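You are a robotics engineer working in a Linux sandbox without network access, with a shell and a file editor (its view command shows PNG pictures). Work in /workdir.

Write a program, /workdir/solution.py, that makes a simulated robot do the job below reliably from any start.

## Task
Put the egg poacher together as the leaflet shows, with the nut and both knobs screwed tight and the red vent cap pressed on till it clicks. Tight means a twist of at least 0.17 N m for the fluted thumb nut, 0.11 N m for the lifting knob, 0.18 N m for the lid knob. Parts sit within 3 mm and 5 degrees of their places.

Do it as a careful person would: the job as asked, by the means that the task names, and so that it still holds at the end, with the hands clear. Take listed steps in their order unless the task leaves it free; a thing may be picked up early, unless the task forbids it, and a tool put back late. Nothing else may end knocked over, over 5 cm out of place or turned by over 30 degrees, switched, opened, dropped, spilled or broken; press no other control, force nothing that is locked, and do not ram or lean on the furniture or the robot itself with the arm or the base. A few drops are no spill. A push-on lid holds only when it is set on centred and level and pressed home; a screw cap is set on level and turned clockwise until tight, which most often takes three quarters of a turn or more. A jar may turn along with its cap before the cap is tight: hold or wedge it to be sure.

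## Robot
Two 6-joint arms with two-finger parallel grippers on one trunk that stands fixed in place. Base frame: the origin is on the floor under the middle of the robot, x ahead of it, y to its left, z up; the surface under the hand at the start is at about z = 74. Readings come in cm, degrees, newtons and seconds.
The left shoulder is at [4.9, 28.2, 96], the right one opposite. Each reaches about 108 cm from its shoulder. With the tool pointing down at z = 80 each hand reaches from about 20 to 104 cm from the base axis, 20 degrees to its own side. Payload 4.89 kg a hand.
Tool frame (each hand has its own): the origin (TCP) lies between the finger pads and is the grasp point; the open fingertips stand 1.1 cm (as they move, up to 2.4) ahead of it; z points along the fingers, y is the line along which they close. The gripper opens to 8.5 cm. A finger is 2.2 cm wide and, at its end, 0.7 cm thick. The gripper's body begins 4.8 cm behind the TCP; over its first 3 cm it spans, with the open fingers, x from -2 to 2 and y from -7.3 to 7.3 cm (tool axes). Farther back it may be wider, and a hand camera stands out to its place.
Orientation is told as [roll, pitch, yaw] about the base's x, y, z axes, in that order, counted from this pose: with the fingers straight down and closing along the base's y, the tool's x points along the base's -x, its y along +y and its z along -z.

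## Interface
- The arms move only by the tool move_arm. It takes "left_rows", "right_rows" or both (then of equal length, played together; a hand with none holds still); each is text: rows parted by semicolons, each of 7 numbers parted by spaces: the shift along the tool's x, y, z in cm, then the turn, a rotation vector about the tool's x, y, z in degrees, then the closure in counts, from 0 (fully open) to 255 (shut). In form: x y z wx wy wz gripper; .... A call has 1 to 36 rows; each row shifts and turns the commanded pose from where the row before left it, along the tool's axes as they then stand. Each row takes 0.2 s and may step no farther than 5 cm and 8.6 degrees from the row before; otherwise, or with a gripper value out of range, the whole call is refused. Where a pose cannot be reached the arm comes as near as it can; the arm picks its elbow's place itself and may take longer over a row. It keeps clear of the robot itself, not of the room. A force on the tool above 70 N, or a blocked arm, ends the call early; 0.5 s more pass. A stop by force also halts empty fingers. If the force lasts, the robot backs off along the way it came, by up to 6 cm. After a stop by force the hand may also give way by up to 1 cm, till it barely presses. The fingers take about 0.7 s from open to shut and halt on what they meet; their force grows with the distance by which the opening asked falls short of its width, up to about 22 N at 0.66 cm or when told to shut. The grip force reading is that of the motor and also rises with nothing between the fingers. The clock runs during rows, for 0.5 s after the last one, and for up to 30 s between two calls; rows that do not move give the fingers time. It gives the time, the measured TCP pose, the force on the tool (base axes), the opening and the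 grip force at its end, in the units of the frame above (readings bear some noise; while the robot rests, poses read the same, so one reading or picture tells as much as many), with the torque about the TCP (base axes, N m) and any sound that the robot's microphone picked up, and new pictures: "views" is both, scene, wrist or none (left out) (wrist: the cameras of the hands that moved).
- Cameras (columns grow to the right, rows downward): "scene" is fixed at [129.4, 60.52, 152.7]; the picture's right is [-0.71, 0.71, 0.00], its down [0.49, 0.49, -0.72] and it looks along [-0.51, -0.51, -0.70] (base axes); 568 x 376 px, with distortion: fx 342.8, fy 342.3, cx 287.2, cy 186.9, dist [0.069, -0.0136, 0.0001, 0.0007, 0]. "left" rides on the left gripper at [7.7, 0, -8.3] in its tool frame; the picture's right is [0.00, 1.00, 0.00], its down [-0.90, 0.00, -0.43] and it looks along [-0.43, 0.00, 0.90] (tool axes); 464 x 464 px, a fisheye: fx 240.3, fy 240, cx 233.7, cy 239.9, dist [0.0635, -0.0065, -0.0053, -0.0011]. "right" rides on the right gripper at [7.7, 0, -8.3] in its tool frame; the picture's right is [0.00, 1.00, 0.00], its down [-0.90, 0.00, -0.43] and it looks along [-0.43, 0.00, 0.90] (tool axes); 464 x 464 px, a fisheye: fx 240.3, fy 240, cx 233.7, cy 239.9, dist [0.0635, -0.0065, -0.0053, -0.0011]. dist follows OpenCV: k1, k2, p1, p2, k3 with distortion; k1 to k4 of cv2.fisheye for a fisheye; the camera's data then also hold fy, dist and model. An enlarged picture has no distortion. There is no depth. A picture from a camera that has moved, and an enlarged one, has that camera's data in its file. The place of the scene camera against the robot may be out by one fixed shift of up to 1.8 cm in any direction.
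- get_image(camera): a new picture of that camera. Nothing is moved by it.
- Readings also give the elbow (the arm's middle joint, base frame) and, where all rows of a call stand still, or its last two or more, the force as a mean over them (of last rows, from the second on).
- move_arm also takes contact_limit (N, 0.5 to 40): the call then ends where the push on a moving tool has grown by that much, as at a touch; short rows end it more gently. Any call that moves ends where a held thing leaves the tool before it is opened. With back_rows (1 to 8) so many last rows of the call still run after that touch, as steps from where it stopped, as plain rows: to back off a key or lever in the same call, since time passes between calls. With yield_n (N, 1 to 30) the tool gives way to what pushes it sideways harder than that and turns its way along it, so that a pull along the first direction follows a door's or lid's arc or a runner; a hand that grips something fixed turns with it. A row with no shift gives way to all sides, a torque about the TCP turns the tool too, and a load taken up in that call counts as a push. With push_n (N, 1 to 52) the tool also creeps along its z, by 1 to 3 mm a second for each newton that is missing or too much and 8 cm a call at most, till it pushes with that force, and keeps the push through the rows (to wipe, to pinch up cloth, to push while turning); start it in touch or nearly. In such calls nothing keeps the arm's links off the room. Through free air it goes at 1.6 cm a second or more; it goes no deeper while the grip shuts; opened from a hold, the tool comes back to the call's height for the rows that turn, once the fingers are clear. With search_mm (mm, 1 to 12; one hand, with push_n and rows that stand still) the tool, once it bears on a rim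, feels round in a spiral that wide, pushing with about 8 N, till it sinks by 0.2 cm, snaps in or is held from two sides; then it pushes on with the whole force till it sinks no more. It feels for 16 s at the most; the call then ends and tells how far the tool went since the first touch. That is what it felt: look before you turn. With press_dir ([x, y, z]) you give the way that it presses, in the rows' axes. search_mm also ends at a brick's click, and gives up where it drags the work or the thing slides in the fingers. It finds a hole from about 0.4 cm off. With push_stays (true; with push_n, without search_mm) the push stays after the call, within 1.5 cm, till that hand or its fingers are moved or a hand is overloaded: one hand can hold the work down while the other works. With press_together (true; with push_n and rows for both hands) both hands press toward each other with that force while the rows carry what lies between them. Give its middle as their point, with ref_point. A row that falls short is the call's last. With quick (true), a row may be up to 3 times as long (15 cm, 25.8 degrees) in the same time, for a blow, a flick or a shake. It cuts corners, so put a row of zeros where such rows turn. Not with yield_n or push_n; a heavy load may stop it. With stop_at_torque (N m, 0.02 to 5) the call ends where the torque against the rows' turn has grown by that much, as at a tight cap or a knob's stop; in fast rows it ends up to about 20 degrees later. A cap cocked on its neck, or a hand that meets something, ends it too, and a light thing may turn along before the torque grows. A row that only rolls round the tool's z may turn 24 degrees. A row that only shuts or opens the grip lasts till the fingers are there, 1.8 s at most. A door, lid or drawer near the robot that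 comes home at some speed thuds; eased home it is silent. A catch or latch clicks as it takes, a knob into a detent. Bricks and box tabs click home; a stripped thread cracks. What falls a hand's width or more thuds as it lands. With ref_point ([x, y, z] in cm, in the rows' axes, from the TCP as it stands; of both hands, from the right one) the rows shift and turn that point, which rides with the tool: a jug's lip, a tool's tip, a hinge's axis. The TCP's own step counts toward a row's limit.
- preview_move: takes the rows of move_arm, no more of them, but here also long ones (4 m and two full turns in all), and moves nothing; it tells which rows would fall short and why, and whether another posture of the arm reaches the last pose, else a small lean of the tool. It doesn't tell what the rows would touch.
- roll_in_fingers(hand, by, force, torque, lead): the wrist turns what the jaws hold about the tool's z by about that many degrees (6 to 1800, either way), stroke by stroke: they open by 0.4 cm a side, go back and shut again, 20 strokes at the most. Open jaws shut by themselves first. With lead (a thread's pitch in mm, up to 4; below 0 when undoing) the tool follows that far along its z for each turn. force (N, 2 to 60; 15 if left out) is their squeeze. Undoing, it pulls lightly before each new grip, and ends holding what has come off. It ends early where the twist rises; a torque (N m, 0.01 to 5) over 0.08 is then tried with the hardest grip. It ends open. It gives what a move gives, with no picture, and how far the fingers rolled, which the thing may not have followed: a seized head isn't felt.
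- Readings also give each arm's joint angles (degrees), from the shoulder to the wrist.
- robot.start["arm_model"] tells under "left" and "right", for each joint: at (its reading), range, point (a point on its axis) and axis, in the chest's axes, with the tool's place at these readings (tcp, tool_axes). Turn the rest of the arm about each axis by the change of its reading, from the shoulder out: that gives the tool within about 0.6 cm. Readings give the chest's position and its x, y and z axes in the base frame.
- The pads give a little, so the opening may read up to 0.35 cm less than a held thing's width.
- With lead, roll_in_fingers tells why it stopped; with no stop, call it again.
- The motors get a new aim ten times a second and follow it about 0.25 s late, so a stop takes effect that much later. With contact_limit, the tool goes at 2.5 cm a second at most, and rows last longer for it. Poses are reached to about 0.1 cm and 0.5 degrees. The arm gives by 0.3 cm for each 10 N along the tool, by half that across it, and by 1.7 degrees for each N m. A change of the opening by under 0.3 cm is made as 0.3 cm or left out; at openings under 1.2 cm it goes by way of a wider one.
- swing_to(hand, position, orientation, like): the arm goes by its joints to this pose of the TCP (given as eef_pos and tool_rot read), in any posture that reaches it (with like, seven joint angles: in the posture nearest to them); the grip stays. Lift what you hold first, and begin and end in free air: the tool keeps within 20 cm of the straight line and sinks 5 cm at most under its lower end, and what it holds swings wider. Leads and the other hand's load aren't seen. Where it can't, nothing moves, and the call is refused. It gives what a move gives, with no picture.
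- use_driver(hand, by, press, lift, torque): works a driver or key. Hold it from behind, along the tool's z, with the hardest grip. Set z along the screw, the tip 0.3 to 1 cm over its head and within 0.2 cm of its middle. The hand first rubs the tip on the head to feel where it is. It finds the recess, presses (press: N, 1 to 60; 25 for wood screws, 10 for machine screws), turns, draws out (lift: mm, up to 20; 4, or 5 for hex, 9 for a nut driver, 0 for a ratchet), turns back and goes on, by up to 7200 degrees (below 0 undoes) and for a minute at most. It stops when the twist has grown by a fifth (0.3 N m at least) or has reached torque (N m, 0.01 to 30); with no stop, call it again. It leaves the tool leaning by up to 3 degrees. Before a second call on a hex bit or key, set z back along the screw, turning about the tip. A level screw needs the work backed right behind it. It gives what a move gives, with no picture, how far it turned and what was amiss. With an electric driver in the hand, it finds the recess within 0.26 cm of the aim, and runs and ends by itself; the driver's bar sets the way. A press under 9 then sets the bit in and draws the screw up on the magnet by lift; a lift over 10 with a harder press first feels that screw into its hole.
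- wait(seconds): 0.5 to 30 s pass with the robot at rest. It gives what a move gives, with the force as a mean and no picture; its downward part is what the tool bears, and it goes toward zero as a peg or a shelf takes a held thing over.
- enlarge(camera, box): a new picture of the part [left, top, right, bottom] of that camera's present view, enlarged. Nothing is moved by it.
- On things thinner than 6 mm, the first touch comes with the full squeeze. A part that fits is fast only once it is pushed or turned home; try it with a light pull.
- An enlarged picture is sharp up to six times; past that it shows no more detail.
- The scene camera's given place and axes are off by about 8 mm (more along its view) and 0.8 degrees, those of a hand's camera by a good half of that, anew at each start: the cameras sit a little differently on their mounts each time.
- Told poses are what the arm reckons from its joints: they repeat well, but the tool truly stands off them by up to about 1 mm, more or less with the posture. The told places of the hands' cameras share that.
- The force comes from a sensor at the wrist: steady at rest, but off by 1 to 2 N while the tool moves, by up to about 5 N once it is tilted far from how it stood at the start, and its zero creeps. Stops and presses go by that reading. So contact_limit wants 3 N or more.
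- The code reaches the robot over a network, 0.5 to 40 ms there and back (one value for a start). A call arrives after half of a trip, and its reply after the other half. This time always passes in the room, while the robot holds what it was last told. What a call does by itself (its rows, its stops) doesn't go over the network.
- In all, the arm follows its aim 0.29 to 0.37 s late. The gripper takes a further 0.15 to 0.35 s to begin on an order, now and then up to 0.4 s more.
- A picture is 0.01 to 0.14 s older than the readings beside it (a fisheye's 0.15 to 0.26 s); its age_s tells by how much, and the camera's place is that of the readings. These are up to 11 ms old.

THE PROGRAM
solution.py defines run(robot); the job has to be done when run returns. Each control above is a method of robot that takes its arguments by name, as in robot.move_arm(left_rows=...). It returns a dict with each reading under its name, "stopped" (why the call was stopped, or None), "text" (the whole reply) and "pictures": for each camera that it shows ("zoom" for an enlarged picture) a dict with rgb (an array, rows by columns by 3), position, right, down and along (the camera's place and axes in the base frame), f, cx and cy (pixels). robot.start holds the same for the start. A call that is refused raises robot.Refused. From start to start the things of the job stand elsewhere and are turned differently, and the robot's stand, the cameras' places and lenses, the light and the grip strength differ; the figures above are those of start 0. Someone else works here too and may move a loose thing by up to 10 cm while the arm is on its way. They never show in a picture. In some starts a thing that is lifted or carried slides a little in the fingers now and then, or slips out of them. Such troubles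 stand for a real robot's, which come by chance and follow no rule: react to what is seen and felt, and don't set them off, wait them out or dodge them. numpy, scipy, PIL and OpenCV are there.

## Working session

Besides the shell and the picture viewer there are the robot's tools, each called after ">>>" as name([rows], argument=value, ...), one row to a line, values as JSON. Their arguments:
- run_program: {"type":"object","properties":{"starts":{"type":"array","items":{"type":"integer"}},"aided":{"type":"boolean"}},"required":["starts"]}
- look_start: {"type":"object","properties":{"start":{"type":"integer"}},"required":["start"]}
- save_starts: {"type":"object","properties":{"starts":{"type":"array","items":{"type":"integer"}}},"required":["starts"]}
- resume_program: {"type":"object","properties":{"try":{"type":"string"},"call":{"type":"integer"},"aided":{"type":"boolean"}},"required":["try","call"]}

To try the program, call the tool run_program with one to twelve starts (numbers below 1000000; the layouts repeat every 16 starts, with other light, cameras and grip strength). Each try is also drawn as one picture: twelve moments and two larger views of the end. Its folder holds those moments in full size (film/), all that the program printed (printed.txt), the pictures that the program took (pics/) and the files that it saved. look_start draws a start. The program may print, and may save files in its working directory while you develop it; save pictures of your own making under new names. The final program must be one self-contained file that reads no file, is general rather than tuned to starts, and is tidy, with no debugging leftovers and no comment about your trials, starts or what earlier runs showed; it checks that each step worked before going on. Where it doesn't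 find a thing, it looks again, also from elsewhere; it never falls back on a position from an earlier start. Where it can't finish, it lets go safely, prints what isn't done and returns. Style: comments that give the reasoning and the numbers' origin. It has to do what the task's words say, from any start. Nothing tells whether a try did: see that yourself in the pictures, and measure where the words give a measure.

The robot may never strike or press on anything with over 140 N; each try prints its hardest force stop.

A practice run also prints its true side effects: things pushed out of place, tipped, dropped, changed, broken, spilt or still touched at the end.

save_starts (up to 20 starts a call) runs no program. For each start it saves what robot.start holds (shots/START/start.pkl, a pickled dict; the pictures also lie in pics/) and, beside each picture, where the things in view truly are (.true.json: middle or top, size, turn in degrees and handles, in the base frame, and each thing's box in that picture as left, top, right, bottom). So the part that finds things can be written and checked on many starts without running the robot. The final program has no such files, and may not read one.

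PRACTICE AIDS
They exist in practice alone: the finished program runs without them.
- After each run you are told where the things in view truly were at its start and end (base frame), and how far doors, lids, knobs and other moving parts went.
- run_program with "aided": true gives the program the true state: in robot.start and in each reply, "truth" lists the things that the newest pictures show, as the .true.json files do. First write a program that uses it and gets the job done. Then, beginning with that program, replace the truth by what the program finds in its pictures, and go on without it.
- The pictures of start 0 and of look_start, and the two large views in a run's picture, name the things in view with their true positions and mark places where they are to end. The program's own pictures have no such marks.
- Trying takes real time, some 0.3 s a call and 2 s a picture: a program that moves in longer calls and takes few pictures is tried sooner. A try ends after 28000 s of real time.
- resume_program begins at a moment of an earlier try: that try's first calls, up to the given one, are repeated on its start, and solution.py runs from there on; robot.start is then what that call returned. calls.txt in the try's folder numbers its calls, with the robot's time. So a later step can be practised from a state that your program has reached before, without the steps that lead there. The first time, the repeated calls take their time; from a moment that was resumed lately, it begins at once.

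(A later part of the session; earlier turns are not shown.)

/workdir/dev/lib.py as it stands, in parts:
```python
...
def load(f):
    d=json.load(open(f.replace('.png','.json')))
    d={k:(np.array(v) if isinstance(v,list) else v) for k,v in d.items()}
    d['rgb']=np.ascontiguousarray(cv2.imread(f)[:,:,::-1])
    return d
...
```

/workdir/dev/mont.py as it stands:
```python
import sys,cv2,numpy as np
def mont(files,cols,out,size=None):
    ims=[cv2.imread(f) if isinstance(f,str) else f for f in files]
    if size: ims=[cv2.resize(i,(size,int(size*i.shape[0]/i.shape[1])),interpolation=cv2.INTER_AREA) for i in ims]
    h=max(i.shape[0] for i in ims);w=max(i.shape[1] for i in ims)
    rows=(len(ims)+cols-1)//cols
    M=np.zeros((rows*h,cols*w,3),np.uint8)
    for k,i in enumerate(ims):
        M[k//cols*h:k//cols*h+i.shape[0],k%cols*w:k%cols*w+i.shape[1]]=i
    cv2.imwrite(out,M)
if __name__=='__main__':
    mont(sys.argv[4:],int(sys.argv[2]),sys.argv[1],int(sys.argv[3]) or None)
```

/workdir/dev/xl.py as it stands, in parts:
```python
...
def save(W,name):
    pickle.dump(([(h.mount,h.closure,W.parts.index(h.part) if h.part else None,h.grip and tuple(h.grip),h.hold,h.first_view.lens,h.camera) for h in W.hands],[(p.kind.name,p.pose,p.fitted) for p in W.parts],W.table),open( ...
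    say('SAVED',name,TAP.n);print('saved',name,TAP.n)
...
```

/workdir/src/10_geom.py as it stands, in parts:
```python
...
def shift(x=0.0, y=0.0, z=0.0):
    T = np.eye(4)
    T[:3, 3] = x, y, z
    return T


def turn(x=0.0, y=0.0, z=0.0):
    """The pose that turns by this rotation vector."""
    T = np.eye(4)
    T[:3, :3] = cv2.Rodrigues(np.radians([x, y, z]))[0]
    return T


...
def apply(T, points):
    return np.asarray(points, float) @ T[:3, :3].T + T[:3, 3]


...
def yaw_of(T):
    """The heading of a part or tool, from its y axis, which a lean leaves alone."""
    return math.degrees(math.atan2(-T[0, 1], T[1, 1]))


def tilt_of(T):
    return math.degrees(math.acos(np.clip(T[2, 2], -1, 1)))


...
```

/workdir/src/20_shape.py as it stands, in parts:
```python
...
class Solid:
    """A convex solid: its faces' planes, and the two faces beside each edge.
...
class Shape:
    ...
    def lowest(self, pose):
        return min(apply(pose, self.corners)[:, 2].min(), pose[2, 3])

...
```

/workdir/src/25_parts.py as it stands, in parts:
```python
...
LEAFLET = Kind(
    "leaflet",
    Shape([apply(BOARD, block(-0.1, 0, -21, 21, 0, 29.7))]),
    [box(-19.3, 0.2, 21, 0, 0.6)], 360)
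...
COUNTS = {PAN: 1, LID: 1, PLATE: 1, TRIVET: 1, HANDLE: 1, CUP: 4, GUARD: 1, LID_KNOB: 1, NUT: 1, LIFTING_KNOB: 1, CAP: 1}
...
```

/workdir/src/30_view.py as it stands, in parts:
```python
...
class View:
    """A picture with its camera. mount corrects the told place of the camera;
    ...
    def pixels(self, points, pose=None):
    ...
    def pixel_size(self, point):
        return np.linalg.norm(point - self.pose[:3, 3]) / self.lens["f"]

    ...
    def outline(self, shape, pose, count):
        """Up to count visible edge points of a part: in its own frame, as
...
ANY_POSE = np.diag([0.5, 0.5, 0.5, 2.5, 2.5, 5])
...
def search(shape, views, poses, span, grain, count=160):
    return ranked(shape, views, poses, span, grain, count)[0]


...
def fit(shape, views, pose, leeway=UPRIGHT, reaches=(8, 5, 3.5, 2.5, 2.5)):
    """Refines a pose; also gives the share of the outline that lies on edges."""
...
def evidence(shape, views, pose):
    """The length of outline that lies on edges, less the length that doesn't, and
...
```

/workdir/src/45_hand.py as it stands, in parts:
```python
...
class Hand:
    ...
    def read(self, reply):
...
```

```bash
cd /workdir; for r in 019_start37 019_start45; do echo == $r; grep -n -i -B8 -A6 "thud\|slipped" runs/$r/log.txt | grep -v "enlarge\|get_image" | cut -c1-230; done | head -120; grep -h "^slid" runs/019_start37/log.txt runs/019_start45/log.txt runs/019_start38/log.txt | cut -c1-80
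```

```text
== 019_start37
109-see take cup (81.82 21.84 73.99 y7.8 t0.0) moved [0.20 -0.01 0.00 0.00 0.00 0.29] share 1.00
110-  #96 t141.0 move_arm3  l p[84.16 22.15 83.55] r[0.2 0.1 7.5] F[-0.2 0.8 0.5] T[-0.11 -0.03 0.02] op2.64 
111-  #97 t143.3 move_arm8 {'contact_limit': 6.0} l p[84.14 22.13 79.56] r[-0.1 0.0 7.8] F[-0.1 0.5 0.0] T[-0.06 -0.02 0.0] op2.64 
112-  #98 t145.6 move_arm5  l p[84.14 22.14 79.57] r[-0.1 0.0 7.8] F[-0.1 0.4 0.3] T[-0.07 -0.04 -0.01] op1.8 
114-see take cup (81.84 21.86 73.99 y7.6 t0.0) moved [0.02 0.01 0.00 0.00 0.00 -0.15] share 0.95
115-  #100 t147.2 move_arm7  l p[84.16 22.15 83.38] r[-0.1 -0.1 7.8] F[-0.3 0.4 -0.2] T[-0.04 -0.06 0.0] op0.0 stopped in row 6 (left hand): the held thing left the tool; the commanded pose is now the measured one
116:TROUBLE in take : the cup has slipped out of the fingers
117-FIND cup
118-  #101 t150.2 move_arm11  l p[76.02 23.44 98.27] r[0.1 0.2 -15.0] F[-0.1 0.5 0.5] T[-0.07 -0.04 0.0] op8.52 
121-scan cup(82.83 21.88 73.99 y7.1 t0.0)0.69 (1s)
122-see find_again cup (82.84 21.88 73.99 y7.1 t0.0) moved [0.00 -0.00 0.00 0.00 0.00 -0.01] share 0.93
--
494-see take cup (66.29 18.17 73.99 y167.9 t0.0) moved [-0.02 0.01 0.00 0.00 0.00 -0.39] share 0.90
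495-  #360 t702.2 move_arm3  r p[64.06 18.66 83.64] r[0.1 0.4 168.0] F[-1.5 -0.5 -0.5] T[0.09 -0.2 0.01] op2.6 
496-  #361 t704.7 move_arm9 {'contact_limit': 6.0} r p[64.08 18.64 79.66] r[-0.1 0.0 168.0] F[-1.4 -0.5 -0.6] T[0.08 -0.16 0.0] op2.6 
497-  #362 t706.8 move_arm5  r p[64.08 18.64 79.66] r[-0.1 0.0 168.0] F[-1.6 -0.7 -0.4] T[0.12 -0.19 0.0] op1.8 
499-see take cup (66.29 18.14 73.99 y168.4 t0.0) moved [-0.00 0.03 0.00 0.00 0.00 0.48] share 0.62
500-  #364 t708.8 move_arm7  r p[63.96 18.68 84.58] r[-0.2 0.0 168.0] F[-0.8 -0.9 -0.4] T[0.13 -0.1 -0.03] op0.0 stopped in row 7 (right hand): the held thing left the tool; the commanded pose is now the measured one
501:TROUBLE in take : the cup has slipped out of the fingers
502-FIND cup
503-  #365 t714.1 move_arm23  r p[61.95 13.97 98.33] r[0.0 -0.1 45.0] F[-0.8 0.1 -0.8] T[0.02 -0.08 -0.02] op8.52 
506-scan cup(64.46 18.34 73.99 y175.0 t0.0)0.92 (1s)
507-see find_again cup (64.46 18.34 73.99 y174.8 t0.0) moved [0.00 0.00 0.00 0.00 0.00 -0.20] share 0.96
== 019_start45
461-  #343 t669.2 move_arm9 {'contact_limit': 6.0} l p[66.34 54.19 79.59] r[0.0 0.0 14.8] F[0.5 0.6 0.5] T[-0.07 0.05 0.01] op2.59 
462-  #344 t671.3 move_arm5  l p[66.34 54.19 79.59] r[-0.1 0.0 14.8] F[0.7 0.5 0.5] T[-0.06 0.07 0.0] op1.8 
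464-see take cup (64.06 53.57 73.97 y14.4 t0.0) moved [0.01 -0.02 0.00 0.00 0.00 -0.28] share 0.93
465-  #346 t673.5 move_arm7  l p[66.29 54.19 84.6] r[0.0 -0.1 14.8] F[0.0 0.2 -0.3] T[-0.01 -0.04 -0.03] op1.8 
466-hold vs grip [-0.02 0.04 0.02 0.10 -0.00 -0.41] bias [-0.00 0.00 0.00 -0.00 0.07 -0.00] (12s)
467-  #347 t676.7 move_arm25  l p[74.72 24.63 87.11] r[0.2 -0.1 29.9] F[-0.1 0.8 -0.7] T[-0.1 -0.04 -0.01] op0.0 stopped in row 14 (left hand): the held thing left the tool; the commanded pose is now the measured one
468-TROUBLE in insert : the left arm was stopped: stopped in row 14 (left hand): the held thing left the tool; the commanded pose is now the measured one
469:TROUBLE in put_right : the cup has slipped out of the fingers
470-FIND cup
471-  #348 t680.0 move_arm13  l p[66.81 25.17 98.28] r[0.1 -0.2 -15.3] F[0.2 0.8 -0.5] T[-0.1 0.01 -0.02] op8.52 
474-scan cup(78.72 33.22 73.97 y19.0 t0.0)0.83 (1s)
475-see find_again cup (78.72 33.22 73.97 y18.7 t0.0) moved [0.00 0.00 0.00 0.00 0.00 -0.30] share 0.95
--
747-see take vent cap (53.90 16.25 73.97 y-0.0 t0.0) moved [-0.03 -0.11 0.00 0.00 0.00 0.00] share 1.00
748-  #524 t1022.5 move_arm3  r p[53.88 16.2 80.79] r[-0.2 0.2 44.8] F[0.8 0.3 0.9] T[-0.05 0.13 0.01] op3.4 
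749-  #525 t1024.7 move_arm8 {'contact_limit': 6.0} r p[53.9 16.26 76.81] r[0.3 0.0 45.2] F[0.1 0.4 0.0] T[-0.07 0.03 0.0] op3.4 
750-  #526 t1027.2 move_arm5  r p[53.9 16.27 76.81] r[0.3 0.0 45.2] F[0.1 0.5 0.1] T[-0.1 0.03 0.01] op1.8 
752-see take vent cap (53.88 16.19 73.97 y-0.0 t0.0) moved [-0.02 -0.07 0.00 0.00 0.00 0.00] share 1.00
753-  #528 t1029.3 move_arm7  r p[53.84 16.23 81.77] r[0.3 0.0 45.2] F[0.8 0.3 0.1] T[-0.06 0.12 0.0] op1.8 
754-hold vs grip [-0.07 0.05 -0.00 -0.30 0.00 -0.20] bias [0.02 0.02 -0.02 0.14 -0.14 -0.00] (10s)
755:  #529 t1031.3 move_arm23  r p[61.33 9.55 87.4] r[0.5 0.0 26.9] F[0.7 0.7 -0.1] T[-0.13 0.12 0.0] op0.0 heard: thud | stopped in row 7 (right hand): the held thing left the tool; the commanded pose is now the measured one
756-TROUBLE in insert : the right arm was stopped: stopped in row 7 (right hand): the held thing left the tool; the commanded pose is now the measured one
757:TROUBLE in put_right : the vent cap has slipped out of the fingers
758-FIND vent cap
759-  #530 t1033.8 move_arm9  r p[56.72 5.3 95.4] r[-0.2 -0.3 42.8] F[0.5 0.2 0.4] T[-0.03 0.09 0.01] op8.52 
761-scan  (0s)
762-  #532 t1037.8 move_arm16  r p[64.64 1.44 100.79] r[0.1 -0.2 112.9] F[0.2 0.6 0.6] T[-0.11 0.04 0.01] op8.52 
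slid 0.01 hold vs grip [-0.02 -0.01 -0.11 0.20 0.18 -0.32] (1s)
slid 0.11 hold vs grip [0.01 -0.04 -0.01 0.11 -0.66 -0.10] (1s)
slid 0.09 hold vs grip [-0.01 -0.05 -0.00 0.11 -1.04 -0.02] (1s)
slid 0.10 hold vs grip [-0.01 -0.01 -0.05 -0.16 -0.29 -0.70] (1s)
slid 0.07 hold vs grip [0.01 0.03 0.05 0.20 0.17 -0.32] (1s)
slid 0.13 hold vs grip [0.04 -0.04 -0.03 0.10 -0.55 0.29] (1s)
slid 0.03 hold vs grip [0.04 -0.03 -0.04 0.10 -0.69 0.34] (1s)
slid 0.03 hold vs grip [-0.02 -0.03 -0.02 -0.00 -0.22 -0.04] (1s)
slid 0.04 hold vs grip [0.00 -0.04 -0.03 -0.00 -0.10 -0.05] (1s)
slid 0.07 hold vs grip [-0.00 0.01 -0.00 -0.00 -0.25 -0.57] (1s)
slid 0.05 hold vs grip [-0.05 -0.03 -0.08 -0.00 -0.29 -0.01] (1s)
slid 0.03 hold vs grip [-0.06 -0.04 -0.07 -0.00 0.06 -0.01] (1s)
slid 0.07 hold vs grip [-0.04 -0.16 -0.01 0.10 -0.22 1.27] (1s)
slid 0.04 hold vs grip [-0.04 -0.13 -0.00 0.10 0.09 1.26] (1s)
slid inf hold vs grip [0.01 0.03 0.06 0.00 0.00 0.04] (1s)
slid 0.45 hold vs grip [0.08 -0.28 0.11 0.00 2.11 0.03] (1s)
slid 0.09 hold vs grip [0.06 0.00 -0.12 -0.20 -0.10 -0.18] (1s)
slid 0.04 hold vs grip [0.07 0.00 -0.10 -0.20 0.11 -0.15] (1s)
slid 0.03 hold vs grip [-0.05 0.12 -0.05 0.43 -0.48 1.14] (1s)
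slid 0.25 hold vs grip [0.08 -0.01 -0.08 0.08 1.67 1.55] (1s)
slid 0.07 hold vs grip [0.05 -0.01 -0.02 0.08 1.74 1.54] (1s)
slid 0.16 hold vs grip [0.09 -0.00 0.01 0.00 0.40 -0.26] (1s)
slid inf hold vs grip [0.09 -0.00 0.01 0.00 0.40 -0.26] (1s)
slid 0.07 hold vs grip [0.07 -0.00 0.00 0.00 0.16 -0.24] (1s)
slid inf hold vs grip [0.07 -0.00 0.00 0.00 0.16 -0.24] (1s)
slid 0.02 hold vs grip [0.08 -0.01 0.01 0.00 0.08 -0.21] (1s)
slid 0.09 hold vs grip [0.05 -0.01 0.02 0.00 -0.27 -0.19] (1s)
slid 0.04 hold vs grip [0.06 -0.01 0.02 0.00 -0.14 -0.18] (1s)
slid inf hold vs grip [0.06 -0.01 0.02 0.00 -0.14 -0.18] (1s)
slid inf hold vs grip [0.06 -0.01 0.02 0.00 -0.14 -0.18] (1s)
slid inf hold vs grip [0.06 -0.01 0.02 0.00 -0.14 -0.18] (1s)
slid inf hold vs grip [-0.05 -0.01 0.04 -0.10 0.00 -0.28] (1s)
slid inf hold vs grip [-0.05 -0.01 0.04 -0.10 0.00 -0.28] (1s)
slid 0.05 hold vs grip [-0.02 -0.01 0.03 -0.10 0.05 0.30] (1s)
slid 0.29 hold vs grip [-0.07 -0.02 0.08 -0.10 -1.06 0.30] (1s)
slid 0.04 hold vs grip [-0.04 -0.01 0.06 -0.10 -1.12 0.30] (1s)
slid 0.05 hold vs grip [-0.04 -0.03 0.05 -0.10 -0.98 0.30] (1s)
slid 0.03 hold vs grip [0.06 -0.01 0.02 0.20 -0.28 0.20] (1s)
slid 0.03 hold vs grip [-0.04 -0.06 0.00 0.10 -0.15 0.10] (1s)
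slid 0.02 hold vs grip [-0.00 -0.04 -0.00 -0.10 -0.12 0.10] (1s)
slid 0.05 hold vs grip [-0.01 0.01 -0.00 0.10 0.24 -0.41] (1s)
slid 0.03 hold vs grip [0.00 0.08 -0.02 0.29 -0.21 -0.07] (1s)
slid 0.09 hold vs grip [-0.02 0.07 0.02 0.29 -0.63 -0.13] (1s)
slid 0.05 hold vs grip [-0.04 0.03 -0.06 0.30 0.19 -0.33] (1s)
slid 0.14 hold vs grip [0.04 0.03 0.03 -0.10 -0.80 0.05] (1s)
slid 0.08 hold vs grip [0.08 0.03 -0.01 -0.10 -0.65 0.23] (1s)
slid 0.06 hold vs grip [-0.05 0.02 -0.05 0.00 0.15 -0.17] (1s)
slid 0.05 hold vs grip [-0.02 0.03 -0.06 0.00 0.20 -0.09] (1s)
slid 0.06 hold vs grip [0.06 0.08 -0.07 0.20 0.07 -0.40] (1s)
slid 0.34 hold vs grip [-0.03 -0.26 0.08 -0.30 -0.27 1.07] (1s)
slid 0.07 hold vs grip [-0.02 -0.25 0.13 -0.29 -0.50 1.06] (1s)
slid 0.03 hold vs grip [0.01 0.05 0.04 0.20 -0.18 -0.81] (1s)
slid 0.05 hold vs grip [-0.05 0.07 0.04 0.20 0.09 -0.83] (1s)
slid 0.17 hold vs grip [-0.03 -0.06 0.00 -0.19 -1.06 0.61] (1s)
slid 0.05 hold vs grip [-0.01 -0.03 -0.01 -0.19 -1.65 0.58] (1s)
slid 0.09 hold vs grip [0.03 0.04 -0.03 -0.00 0.03 0.36] (1s)
slid 0.02 hold vs grip [0.01 0.03 -0.03 -0.00 0.09 0.32] (1s)
slid 0.06 hold vs grip [-0.13 -0.02 -0.04 0.00 -0.66 0.27] (1s)
slid 0.36 hold vs grip [-0.14 -0.01 -0.03 0.01 -2.38 0.27] (1s)
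slid 0.25 hold vs grip [-0.09 0.00 -0.18 0.01 -2.95 0.28] (1s)
slid 0.08 hold vs grip [-0.05 0.02 -0.19 0.01 -2.74 0.28] (1s)
slid 0.03 hold vs grip [-0.10 0.01 0.07 0.00 -0.18 0.10] (1s)
slid 0.04 hold vs grip [-0.10 0.03 0.00 -0.10 0.06 0.10] (1s)
slid 0.01 hold vs grip [0.07 0.02 -0.03 0.10 0.22 -0.00] (1s)
slid 0.07 hold vs grip [0.18 -0.02 -0.03 -0.10 -0.38 -0.12] (1s)
slid 0.08 hold vs grip [0.23 -0.02 -0.00 -0.10 -0.77 -0.20] (1s)
slid 0.02 hold vs grip [0.11 -0.09 -0.02 0.11 0.34 -2.46] (1s)
slid 0.05 hold vs grip [0.02 -0.07 0.09 0.00 -0.25 0.15] (1s)
slid 0.08 hold vs grip [0.04 -0.07 0.07 0.00 -0.73 0.15] (1s)
slid 0.05 hold vs grip [0.05 -0.04 0.03 0.00 -0.05 -0.11] (1s)
slid 0.08 hold vs grip [0.06 -0.06 -0.03 0.00 0.06 -0.12] (1s)
slid 0.05 hold vs grip [-0.01 -0.05 -0.05 0.20 -0.03 -0.25] (1s)
slid 0.11 hold vs grip [0.11 -0.09 0.00 -0.10 0.06 -1.34] (1s)
slid 0.05 hold vs grip [0.09 -0.09 -0.01 -0.09 0.44 -1.34] (1s)
slid 0.06 hold vs grip [-0.03 -0.09 -0.01 -0.01 0.30 0.49] (1s)
slid 0.05 hold vs grip [-0.06 -0.07 -0.04 -0.02 0.52 0.45] (1s)
slid 0.05 hold vs grip [-0.01 0.02 -0.02 0.20 -0.00 0.20] (1s)
slid 0.03 hold vs grip [0.02 0.03 -0.02 0.20 0.01 0.20] (1s)
slid 0.02 hold vs grip [0.08 -0.04 0.02 -0.20 -0.14 -0.84] (1s)
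slid 0.02 hold vs grip [0.06 -0.04 0.01 -0.20 -0.04 -0.88] (1s)
slid 0.12 hold vs grip [0.07 -0.02 -0.01 0.10 0.31 -0.55] (1s)
slid 0.22 hold vs grip [0.07 -0.01 0.03 0.10 -0.64 -0.55] (1s)
slid 0.06 hold vs grip [0.09 -0.01 0.00 0.10 -0.79 -0.54] (1s)
slid 0.03 hold vs grip [0.11 -0.01 -0.01 0.10 -0.84 -0.54] (1s)
slid 0.03 hold vs grip [0.06 -0.03 0.06 0.30 -0.22 0.30] (1s)
slid 0.09 hold vs grip [0.05 -0.07 0.01 0.10 -0.35 0.10] (1s)
```

```bash
cd /workdir; for d in runs/01[5-9]_*; do n=$(grep -c "^slid" $d/log.txt); m=$(grep "^slid" $d/log.txt | awk '{ if ($2+0>0.15 || $2=="inf") c++ } END {print c+0}'); echo $d $n $m $(grep -c thud $d/log.txt) $(grep "^  #" $d/log.txt | tail -1 | cut -c1-20); done
```

```text
runs/015_start16 0 0 0 #52 t93.1 enlarge
runs/015_start17 0 0 0 #51 t82.7 enlarge
runs/015_start18 0 0 0 #53 t85.0 enlarge
runs/015_start19 0 0 0 #72 t132.6 enlarge
runs/016_start19 0 0 0 #54 t89.7 enlarge
runs/016_start20 0 0 0 #53 t86.6 enlarge
runs/016_start21 0 0 0 #53 t85.5 enlarge
runs/016_start22 0 0 0 #51 t85.4 enlarge
runs/016_start23 0 0 0 #53 t87.0 enlarge
runs/016_start24 0 0 0 #53 t86.0 enlarge
runs/016_start25 0 0 0 #53 t85.5 enlarge
runs/016_start26 0 0 0 #53 t86.8 enlarge
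runs/016_start27 0 0 0 #53 t86.4 enlarge
runs/016_start29 0 0 0 #54 t92.1 enlarge
runs/016_start31 0 0 0 #51 t81.3 enlarge
runs/017_start28 0 0 0 #202 t356.8 move_a
runs/017_start30 0 0 0 #335 t693.1 move_a
runs/018_start32 34 0 0 #416 t644.3 move_a
runs/018_start33 0 0 0 #140 t250.1 move_a
runs/018_start34 4 0 0 #115 t169.0 move_a
runs/018_start35 1 0 0 #240 t376.1 move_a
runs/018_start36 12 0 0 #521 t1018.0 move_
runs/018_start46 14 2 1 #491 t977.6 move_a
runs/019_start37 40 12 0 #703 t1383.9 move_
runs/019_start38 22 1 0 #498 t995.6 move_a
runs/019_start43 8 7 0 #235 t410.3 move_a
runs/019_start45 24 4 1 #588 t1145.4 move_
```

```bash
cd /workdir; grep -n "get_image\|FIND\|TRUTH" runs/023_start8/log.txt | cut -c1-100 | head -90; ls runs/023_start8/pics | head -20; ls runs/023_start8/pics | wc -l
```

```text
3:  #3 t6.6 get_image {'camera': 'left'}  
21:  #20 t15.3 get_image {'camera': 'left'}  
24:  #22 t19.7 get_image {'camera': 'left'}  
29:  #26 t24.5 get_image {'camera': 'left'}  
37:  #33 t33.5 get_image {'camera': 'right'}  
43:  #38 t38.5 get_image {'camera': 'right'}  
47:  #41 t43.0 get_image {'camera': 'right'}  
50:  #43 t47.2 get_image {'camera': 'right'}  
91:FIND vent cap
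94:  #78 t150.4 get_image {'camera': 'left'}  
115:TRUTH [([66.9, 15.1, 74.9], 90, 112.0, [73.9, 75.9])]
133:TRUTH [([66.9, 15.1, 74.9], 90, 112.0, [73.9, 75.9])]
135:  #90 t193.9 get_image {'camera': 'left'}  
156:FIND nut
158:  #103 t225.8 get_image {'camera': 'left'}  
182:TRUTH [([75.3, 31.6, 75.3], 95, -58.0, [73.9, 76.6])]
207:FIND lifting knob
209:  #127 t289.4 get_image {'camera': 'right'}  
231:TRUTH [([85.4, 14.9, 75.2], 71, 79.0, [73.2, 77.2])]
257:FIND lifting knob
259:  #151 t361.3 get_image {'camera': 'left'}  
280:TRUTH [([77.6, 17.8, 75.2], 0, -131.0, [74.0, 76.5])]
300:FIND lid knob
302:  #170 t412.6 get_image {'camera': 'left'}  
325:TRUTH []
351:FIND lid knob
353:  #195 t471.3 get_image {'camera': 'left'}  
377:TRUTH [([73.7, 47.7, 75.6], 63, 68.0, [72.6, 78.6])]
400:FIND finger guard
402:  #217 t529.5 get_image {'camera': 'right'}  
426:TRUTH [([84.5, 8.4, 74.6], 0, -17.0, [74.0, 75.2])]
446:FIND cup
448:  #239 t588.6 get_image {'camera': 'left'}  
469:TRUTH [([65.3, 36.8, 76.4], 0, 77.0, [74.0, 78.8]), ([63.9, 48.0, 76.4], 0, 130.0, [74.0, 78.8])
488:FIND cup
490:  #257 t641.2 get_image {'camera': 'left'}  
511:TRUTH [([65.3, 36.8, 76.4], 0, 77.0, [74.0, 78.8]), ([63.9, 48.0, 76.4], 0, 130.0, [74.0, 78.8])
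538:FIND cup
540:  #281 t712.5 get_image {'camera': 'right'}  
561:TRUTH [([65.3, 36.8, 76.4], 0, 77.0, [74.0, 78.8]), ([63.9, 48.0, 76.4], 0, 130.0, [74.0, 78.8])
588:FIND handle
590:  #302 t772.8 get_image {'camera': 'left'}  
605:TRUTH [([56.8, 14.8, 75.3], 0, 59.0, [74.5, 76.1])]
607:  #309 t792.4 get_image {'camera': 'left'}  
627:TRUTH [([56.8, 14.8, 75.3], 0, 59.0, [74.5, 76.1])]
650:FIND trivet
652:  #332 t850.0 get_image {'camera': 'left'}  
671:TRUTH [([58.3, 20.2, 83.0], 26, -69.0, [75.9, 90.2])]
696:FIND trivet
698:  #357 t901.8 get_image {'camera': 'left'}  
716:TRUTH [([47.9, 46.1, 76.9], 0, -39.0, [74.0, 79.8])]
735:FIND plate
737:  #377 t945.6 get_image {'camera': 'left'}  
756:TRUTH [([49.1, 12.1, 81.9], 0, -60.0, [81.0, 82.8])]
782:FIND plate
784:  #403 t1001.4 get_image {'camera': 'right'}  
802:TRUTH [([41.6, -15.2, 74.9], 0, -89.0, [74.0, 75.8])]
821:FIND lid
823:  #423 t1044.0 get_image {'camera': 'right'}  
839:TRUTH [([47.8, 22.4, 81.7], 33, 149.0, [72.7, 90.6])]
841:  #431 t1064.2 get_image {'camera': 'right'}  
865:FIND finger guard
867:  #447 t1098.8 get_image {'camera': 'left'}  
890:TRUTH [([49.2, 20.3, 83.6], 17, 8.0, [81.9, 85.4])]
892:  #457 t1120.7 get_image {'camera': 'left'}  
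915:TRUTH [([49.2, 20.3, 83.6], 17, 8.0, [81.9, 85.4])]
940:FIND finger guard
942:  #481 t1172.4 get_image {'camera': 'left'}  
966:TRUTH [([68.7, 26.8, 74.6], 0, 6.0, [74.0, 75.2])]
000_left.json
000_left.png
000_right.json
000_right.png
000_scene.json
000_scene.png
004_left.json
004_left.png
005_zoom.json
005_zoom.png
006_zoom.json
006_zoom.png
007_zoom.json
007_zoom.png
008_zoom.json
008_zoom.png
009_zoom.json
009_zoom.png
010_zoom.json
010_zoom.png
454
```

```bash
cd /workdir; p=runs/023_start8/pics; python3 dev/mont.py pics/m.png 3 464 $p/079_left.png $p/104_left.png $p/196_left.png $p/303_left.png $p/424_right.png $(ls runs/023_start14/pics/*_right.png | tail -2 | head -1); ls runs/023_start14/pics/*_right.png
```

```text
runs/023_start14/pics/000_right.png
runs/023_start14/pics/037_right.png
runs/023_start14/pics/044_right.png
runs/023_start14/pics/050_right.png
runs/023_start14/pics/053_right.png
runs/023_start14/pics/179_right.png
runs/023_start14/pics/192_right.png[ WARN:0@0.006] global loadsave.cpp:275 findDecoder imread_('runs/023_start8/pics/079_left.png'): can't open/read file: check file path/integrity
[ WARN:0@0.007] global loadsave.cpp:275 findDecoder imread_('runs/023_start8/pics/104_left.png'): can't open/read file: check file path/integrity
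[ WARN:0@0.007] global loadsave.cpp:275 findDecoder imread_('runs/023_start8/pics/196_left.png'): can't open/read file: check file path/integrity
[ WARN:0@0.007] global loadsave.cpp:275 findDecoder imread_('runs/023_start8/pics/303_left.png'): can't open/read file: check file path/integrity
[ WARN:0@0.007] global loadsave.cpp:275 findDecoder imread_('runs/023_start8/pics/424_right.png'): can't open/read file: check file path/integrity
Traceback (most recent call last):
  File "/workdir/dev/mont.py", line 12, in <module>
    mont(sys.argv[4:],int(sys.argv[2]),sys.argv[1],int(sys.argv[3]) or None)
    ~~~~^^^^^^^^^^^^^^^^^^^^^^^^^^^^^^^^^^^^^^^^^^^^^^^^^^^^^^^^^^^^^^^^^^^^
  File "/workdir/dev/mont.py", line 4, in mont
    if size: ims=[cv2.resize(i,(size,int(size*i.shape[0]/i.shape[1])),interpolation=cv2.INTER_AREA) for i in ims]
                                              ^^^^^^^
AttributeError: 'NoneType' object has no attribute 'shape'
```

View /workdir/pics/m.png

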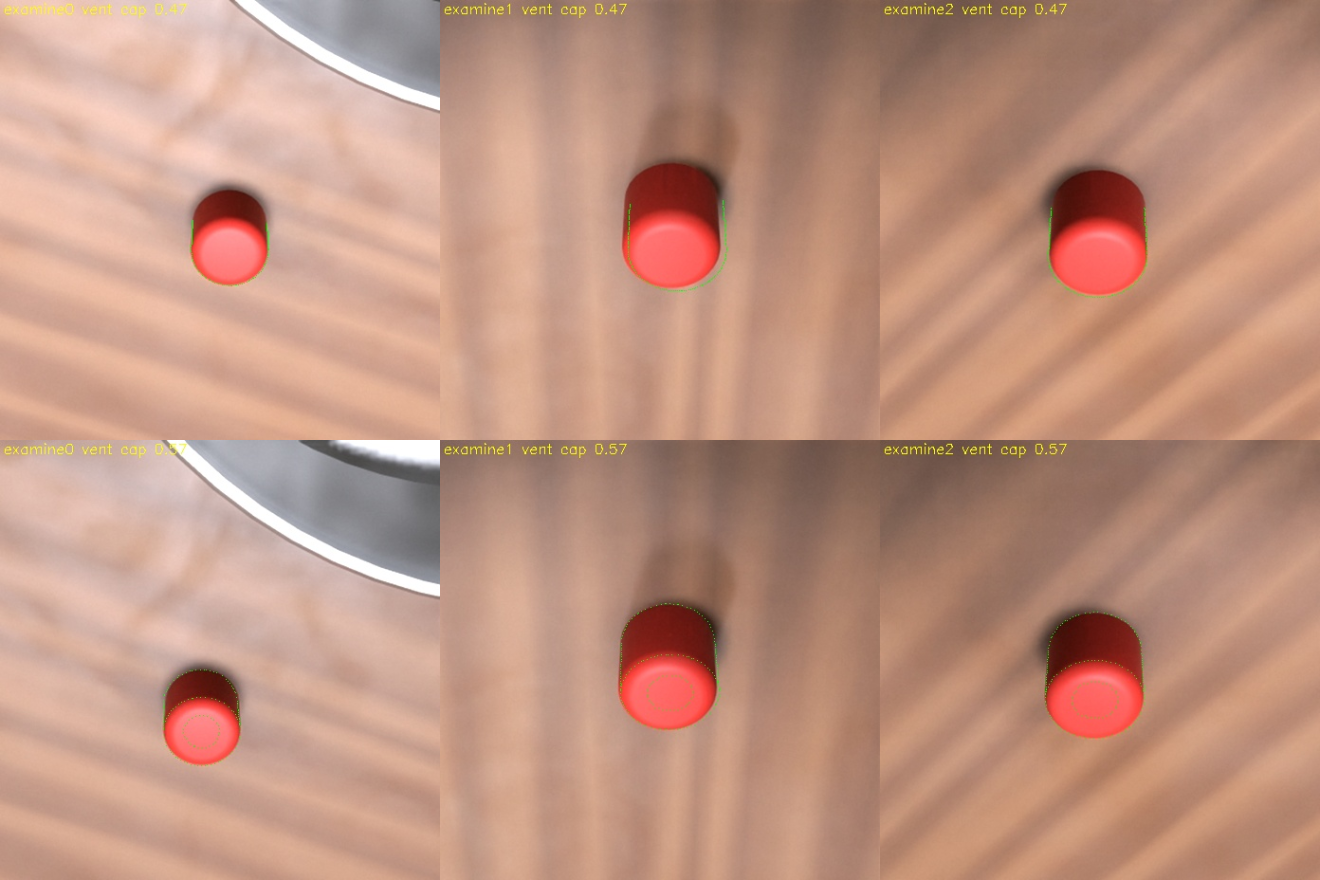

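```bash
cd /workdir; p=runs/023_start8/pics; ls $p/*_left.png $p/*_right.png | sort | xargs -n1 basename | tr '\n' ' '; echo; head -c 600 runs/023_start8/calls.txt; grep -n "get_image" runs/023_start8/calls.txt | head -20 | cut -c1-100
```

```text
000_left.png 000_right.png 004_left.png 022_left.png 025_left.png 029_left.png 038_right.png 043_right.png 047_right.png 050_right.png 097_left.png 112_left.png 127_left.png 155_right.png 182_left.png 204_left.png 231_left.png 255_right.png 278_left.png 298_left.png 324_right.png 346_left.png 354_left.png 378_left.png 404_left.png 425_left.png 452_right.png 473_right.png 481_right.png 497_left.png 508_left.png 533_left.png 
1 3.9 s move_arm
2 6.6 s move_arm
3 6.6 s get_image
4 6.7 s enlarge
5 7.2 s enlarge
6 7.8 s enlarge
7 8.5 s enlarge
8 9.3 s enlarge
9 9.5 s enlarge
10 10.0 s enlarge
11 10.5 s enlarge
12 11.1 s enlarge
13 11.2 s enlarge
14 11.3 s enlarge
15 11.4 s enlarge
16 11.5 s enlarge
17 11.7 s enlarge
18 11.9 s enlarge
19 15.3 s move_arm
20 15.3 s get_image
21 19.7 s move_arm
22 19.7 s get_image
23 20.2 s enlarge
24 20.8 s enlarge
25 24.5 s move_arm
26 24.5 s get_image
27 24.6 s enlarge
28 25.3 s enlarge
29 25.8 s enlarge
30 25.9 s enlarge
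31 29.0 s move_arm
32 33.5 s move_arm
33 33.5 s get_image
34 33.63:3 6.6 s get_image
20:20 15.3 s get_image
22:22 19.7 s get_image
26:26 24.5 s get_image
33:33 33.5 s get_image
38:38 38.5 s get_image
41:41 43.0 s get_image
43:43 47.2 s get_image
78:78 150.4 s get_image
90:90 193.9 s get_image
103:103 225.8 s get_image
127:127 289.4 s get_image
151:151 361.3 s get_image
170:170 412.6 s get_image
195:195 471.3 s get_image
217:217 529.5 s get_image
239:239 588.6 s get_image
257:257 641.2 s get_image
281:281 712.5 s get_image
302:302 772.8 s get_image
```

```bash
cd /workdir; p=runs/023_start8/pics; python3 dev/mont.py pics/m.png 3 464 $p/097_left.png $p/127_left.png $p/231_left.png $p/346_left.png $p/473_right.png runs/023_start14/pics/179_right.png
```

```text
(no output)
```

View /workdir/pics/m.png

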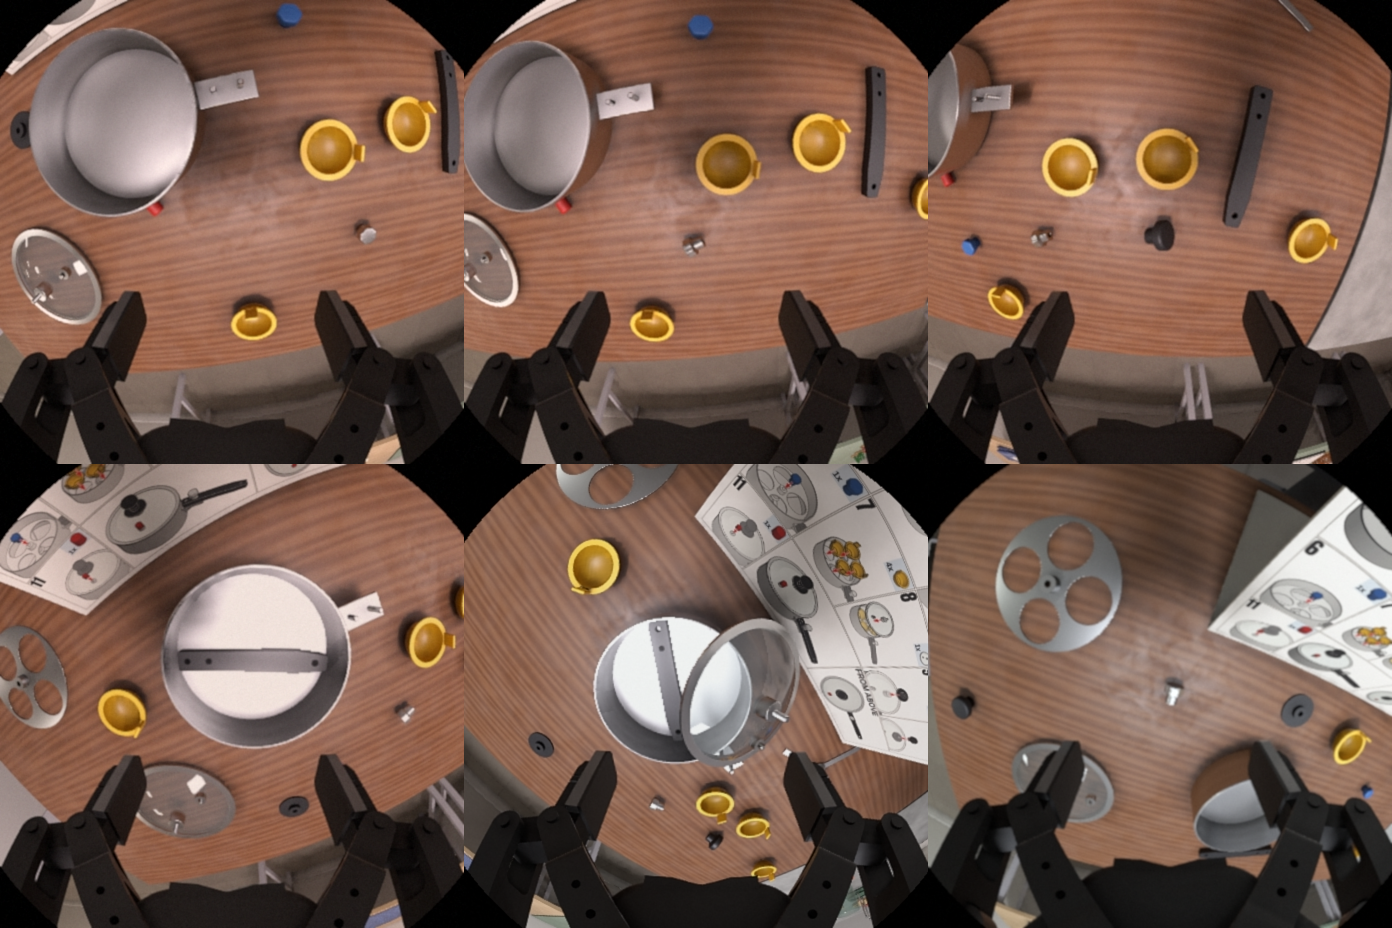

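```bash
cd /workdir; p=runs/023_start8; python3 dev/mont.py pics/m.png 3 440 $p/ov_084_examine[012].jpg runs/023_start14/ov_159_examine[012].jpg $p/ov_134_examine[012].jpg; ls $p/pics | sed -n '/^127/,/^140/p' | grep png | tr '\n' ' '
```

```text
127_left.png 128_zoom.png 129_zoom.png 130_zoom.png 131_zoom.png 132_zoom.png 135_zoom.png 137_zoom.png 142_zoom.png 147_zoom.png 155_right.png 156_zoom.png 157_zoom.png 161_zoom.png 163_zoom.png 166_zoom.png 170_zoom.png 175_zoom.png 182_left.png 183_zoom.png 184_zoom.png 187_zoom.png 189_zoom.png 191_zoom.png 196_zoom.png 204_left.png 205_zoom.png 206_zoom.png 207_zoom.png 208_zoom.png 210_zoom.png 212_zoom.png 215_zoom.png 219_zoom.png 223_zoom.png 231_left.png 232_zoom.png 233_zoom.png 234_zoom.png 235_zoom.png 236_zoom.png 238_zoom.png 240_zoom.png 244_zoom.png 248_zoom.png 255_right.png 256_zoom.png 257_zoom.png 258_zoom.png 259_zoom.png 262_zoom.png 264_zoom.png 267_zoom.png 272_zoom.png 278_left.png 279_zoom.png 280_zoom.png 283_zoom.png 285_zoom.png 287_zoom.png 292_zoom.png 298_left.png 299_zoom.png 300_zoom.png 302_zoom.png 304_zoom.png 308_zoom.png 312_zoom.png 316_zoom.png 324_right.png 325_zoom.png 326_zoom.png 328_zoom.png 330_zoom.png 333_zoom.png 336_zoom.png 340_zoom.png 346_left.png 347_zoom.png 349_zoom.png 351_zoom.png 354_left.png 355_zoom.png 356_zoom.png 357_zoom.png 358_zoom.png 359_zoom.png 362_zoom.png 364_zoom.png 367_zoom.png 371_zoom.png 378_left.png 379_zoom.png 380_zoom.png 381_zoom.png 382_zoom.png 383_zoom.png 385_zoom.png 387_zoom.png 389_zoom.png 393_zoom.png 397_zoom.png 404_left.png 405_zoom.png 406_zoom.png 407_zoom.png 408_zoom.png 410_zoom.png 412_zoom.png 414_zoom.png 418_zoom.png 425_left.png 426_zoom.png 427_zoom.png 428_zoom.png 429_zoom.png 430_zoom.png 432_zoom.png 434_zoom.png 437_zoom.png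 441_zoom.png 444_zoom.png 452_right.png 453_zoom.png 454_zoom.png 455_zoom.png 456_zoom.png 458_zoom.png 460_zoom.png 462_zoom.png 466_zoom.png 473_right.png 474_zoom.png 475_zoom.png 477_zoom.png 479_zoom.png 481_right.png 482_zoom.png 483_zoom.png 484_zoom.png 487_zoom.png 491_zoom.png 497_left.png 498_zoom.png 499_zoom.png 501_zoom.png 502_zoom.png 504_zoom.png 506_zoom.png 508_left.png 509_zoom.png 510_zoom.png 511_zoom.png 512_zoom.png 514_zoom.png 516_zoom.png 518_zoom.png 522_zoom.png 526_zoom.png 533_left.png 534_zoom.png 535_zoom.png 536_zoom.png 537_zoom.png 538_zoom.png 540_zoom.png 542_zoom.png 544_zoom.png 
```

View /workdir/pics/m.png

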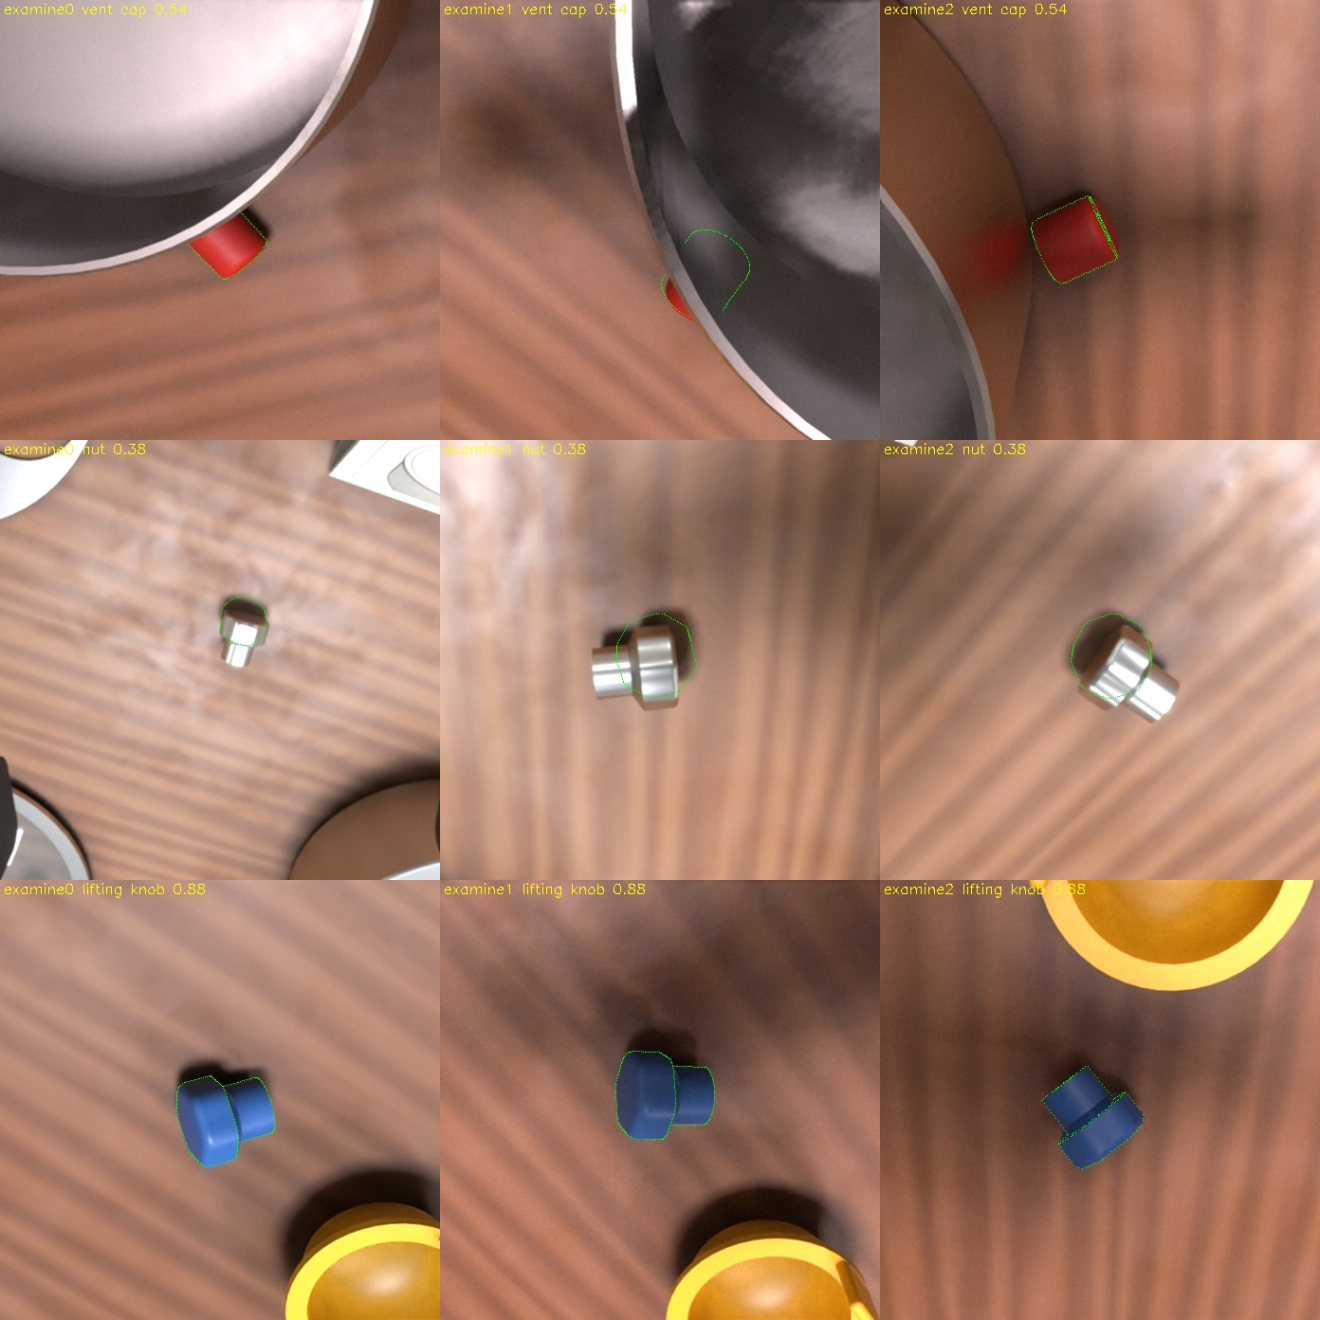

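```bash
cd /workdir; cat > dev/c0.py <<'E'
exec(open('/workdir/dev/lib.py').read())
import pickle
KN={k.name:k for k in [*COUNTS,LEAFLET]}
def loadcase(f):
    name,clue,vs,res,ok,tr=pickle.load(open(f,'rb'))
    views=[]
    for lens,rgb,pose,bl in vs:
        v=View({**lens,'rgb':rgb});v.pose=pose;v.blinds=[(Solid(c,w),T) for c,w,T in bl];views.append(v)
    return KN[name],clue,views,res,ok,tr
def pp(T): return f"({T[0,3]:.2f} {T[1,3]:.2f} {T[2,3]:.2f} y{yaw_of(T):.1f} t{tilt_of(T):.1f})"
def crop(v,shape,pose,size=440,r=2.6,dr=True):
    c=v.pixels(apply(pose,shape.middle));h=r/v.pixel_size(apply(pose,shape.middle));k=size/2/h
    M=np.array([[k,0,size/2-k*c[0]],[0,k,size/2-k*c[1]]])
    im=cv2.warpAffine(cv2.convertScaleAbs(np.ascontiguousarray(v.rgb[:,:,::-1]),alpha=1.2),M,(size,size),flags=cv2.INTER_CUBIC)
    if dr:
        for u in v.outline(shape,pose,500)[1]: cv2.circle(im,tuple(np.rint(M@[*u,1]).astype(int)),1,(0,255,0),-1)
    return im
E
cat > dev/c1.py <<'E'
exec(open('/workdir/dev/c0.py').read())
k,clue,views,res,ok,tr=loadcase('/workdir/runs/023_start14/case_159.pkl')
best=None
for h in range(0,360,15):
    p=shift(53.1,-25.7,75.2)@turn(z=h)@turn(y=95)@shift(z=-1.26)
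    p=search(k.whole,views,[p],0.8,0.1);p,s=fit(k.whole,views,p,ANY_POSE);e=evidence(k.whole,views,p)
    if best is None or e[0]>best[0]: best=(e[0],e[1],s,p)
print(best[:3],pp(best[3]),k.shape.lowest(best[3]));p=best[3]
np.save('/tmp/nut.npy',p)
ims=[crop(v,k.whole,p) for v in views]
k,clue,views,res,ok,tr=loadcase('/workdir/runs/023_start14/case_133.pkl')
ims2=[crop(v,k.whole,res) for v in views]
k,clue,views,res,ok,tr=loadcase('/workdir/runs/023_start8/case_178.pkl')
ims3=[crop(v,k.whole,res,r=3) for v in views]
cv2.imwrite('/workdir/pics/m.png',np.vstack([np.hstack(i) for i in (ims,ims2,ims3)]))
E
python3 dev/c1.py
```

```text
(385.24608182907104, 0.7563431398685162, 0.6904678344726562) (54.36 -25.56 75.39 y-179.2 t96.4) 73.87182991186187
```

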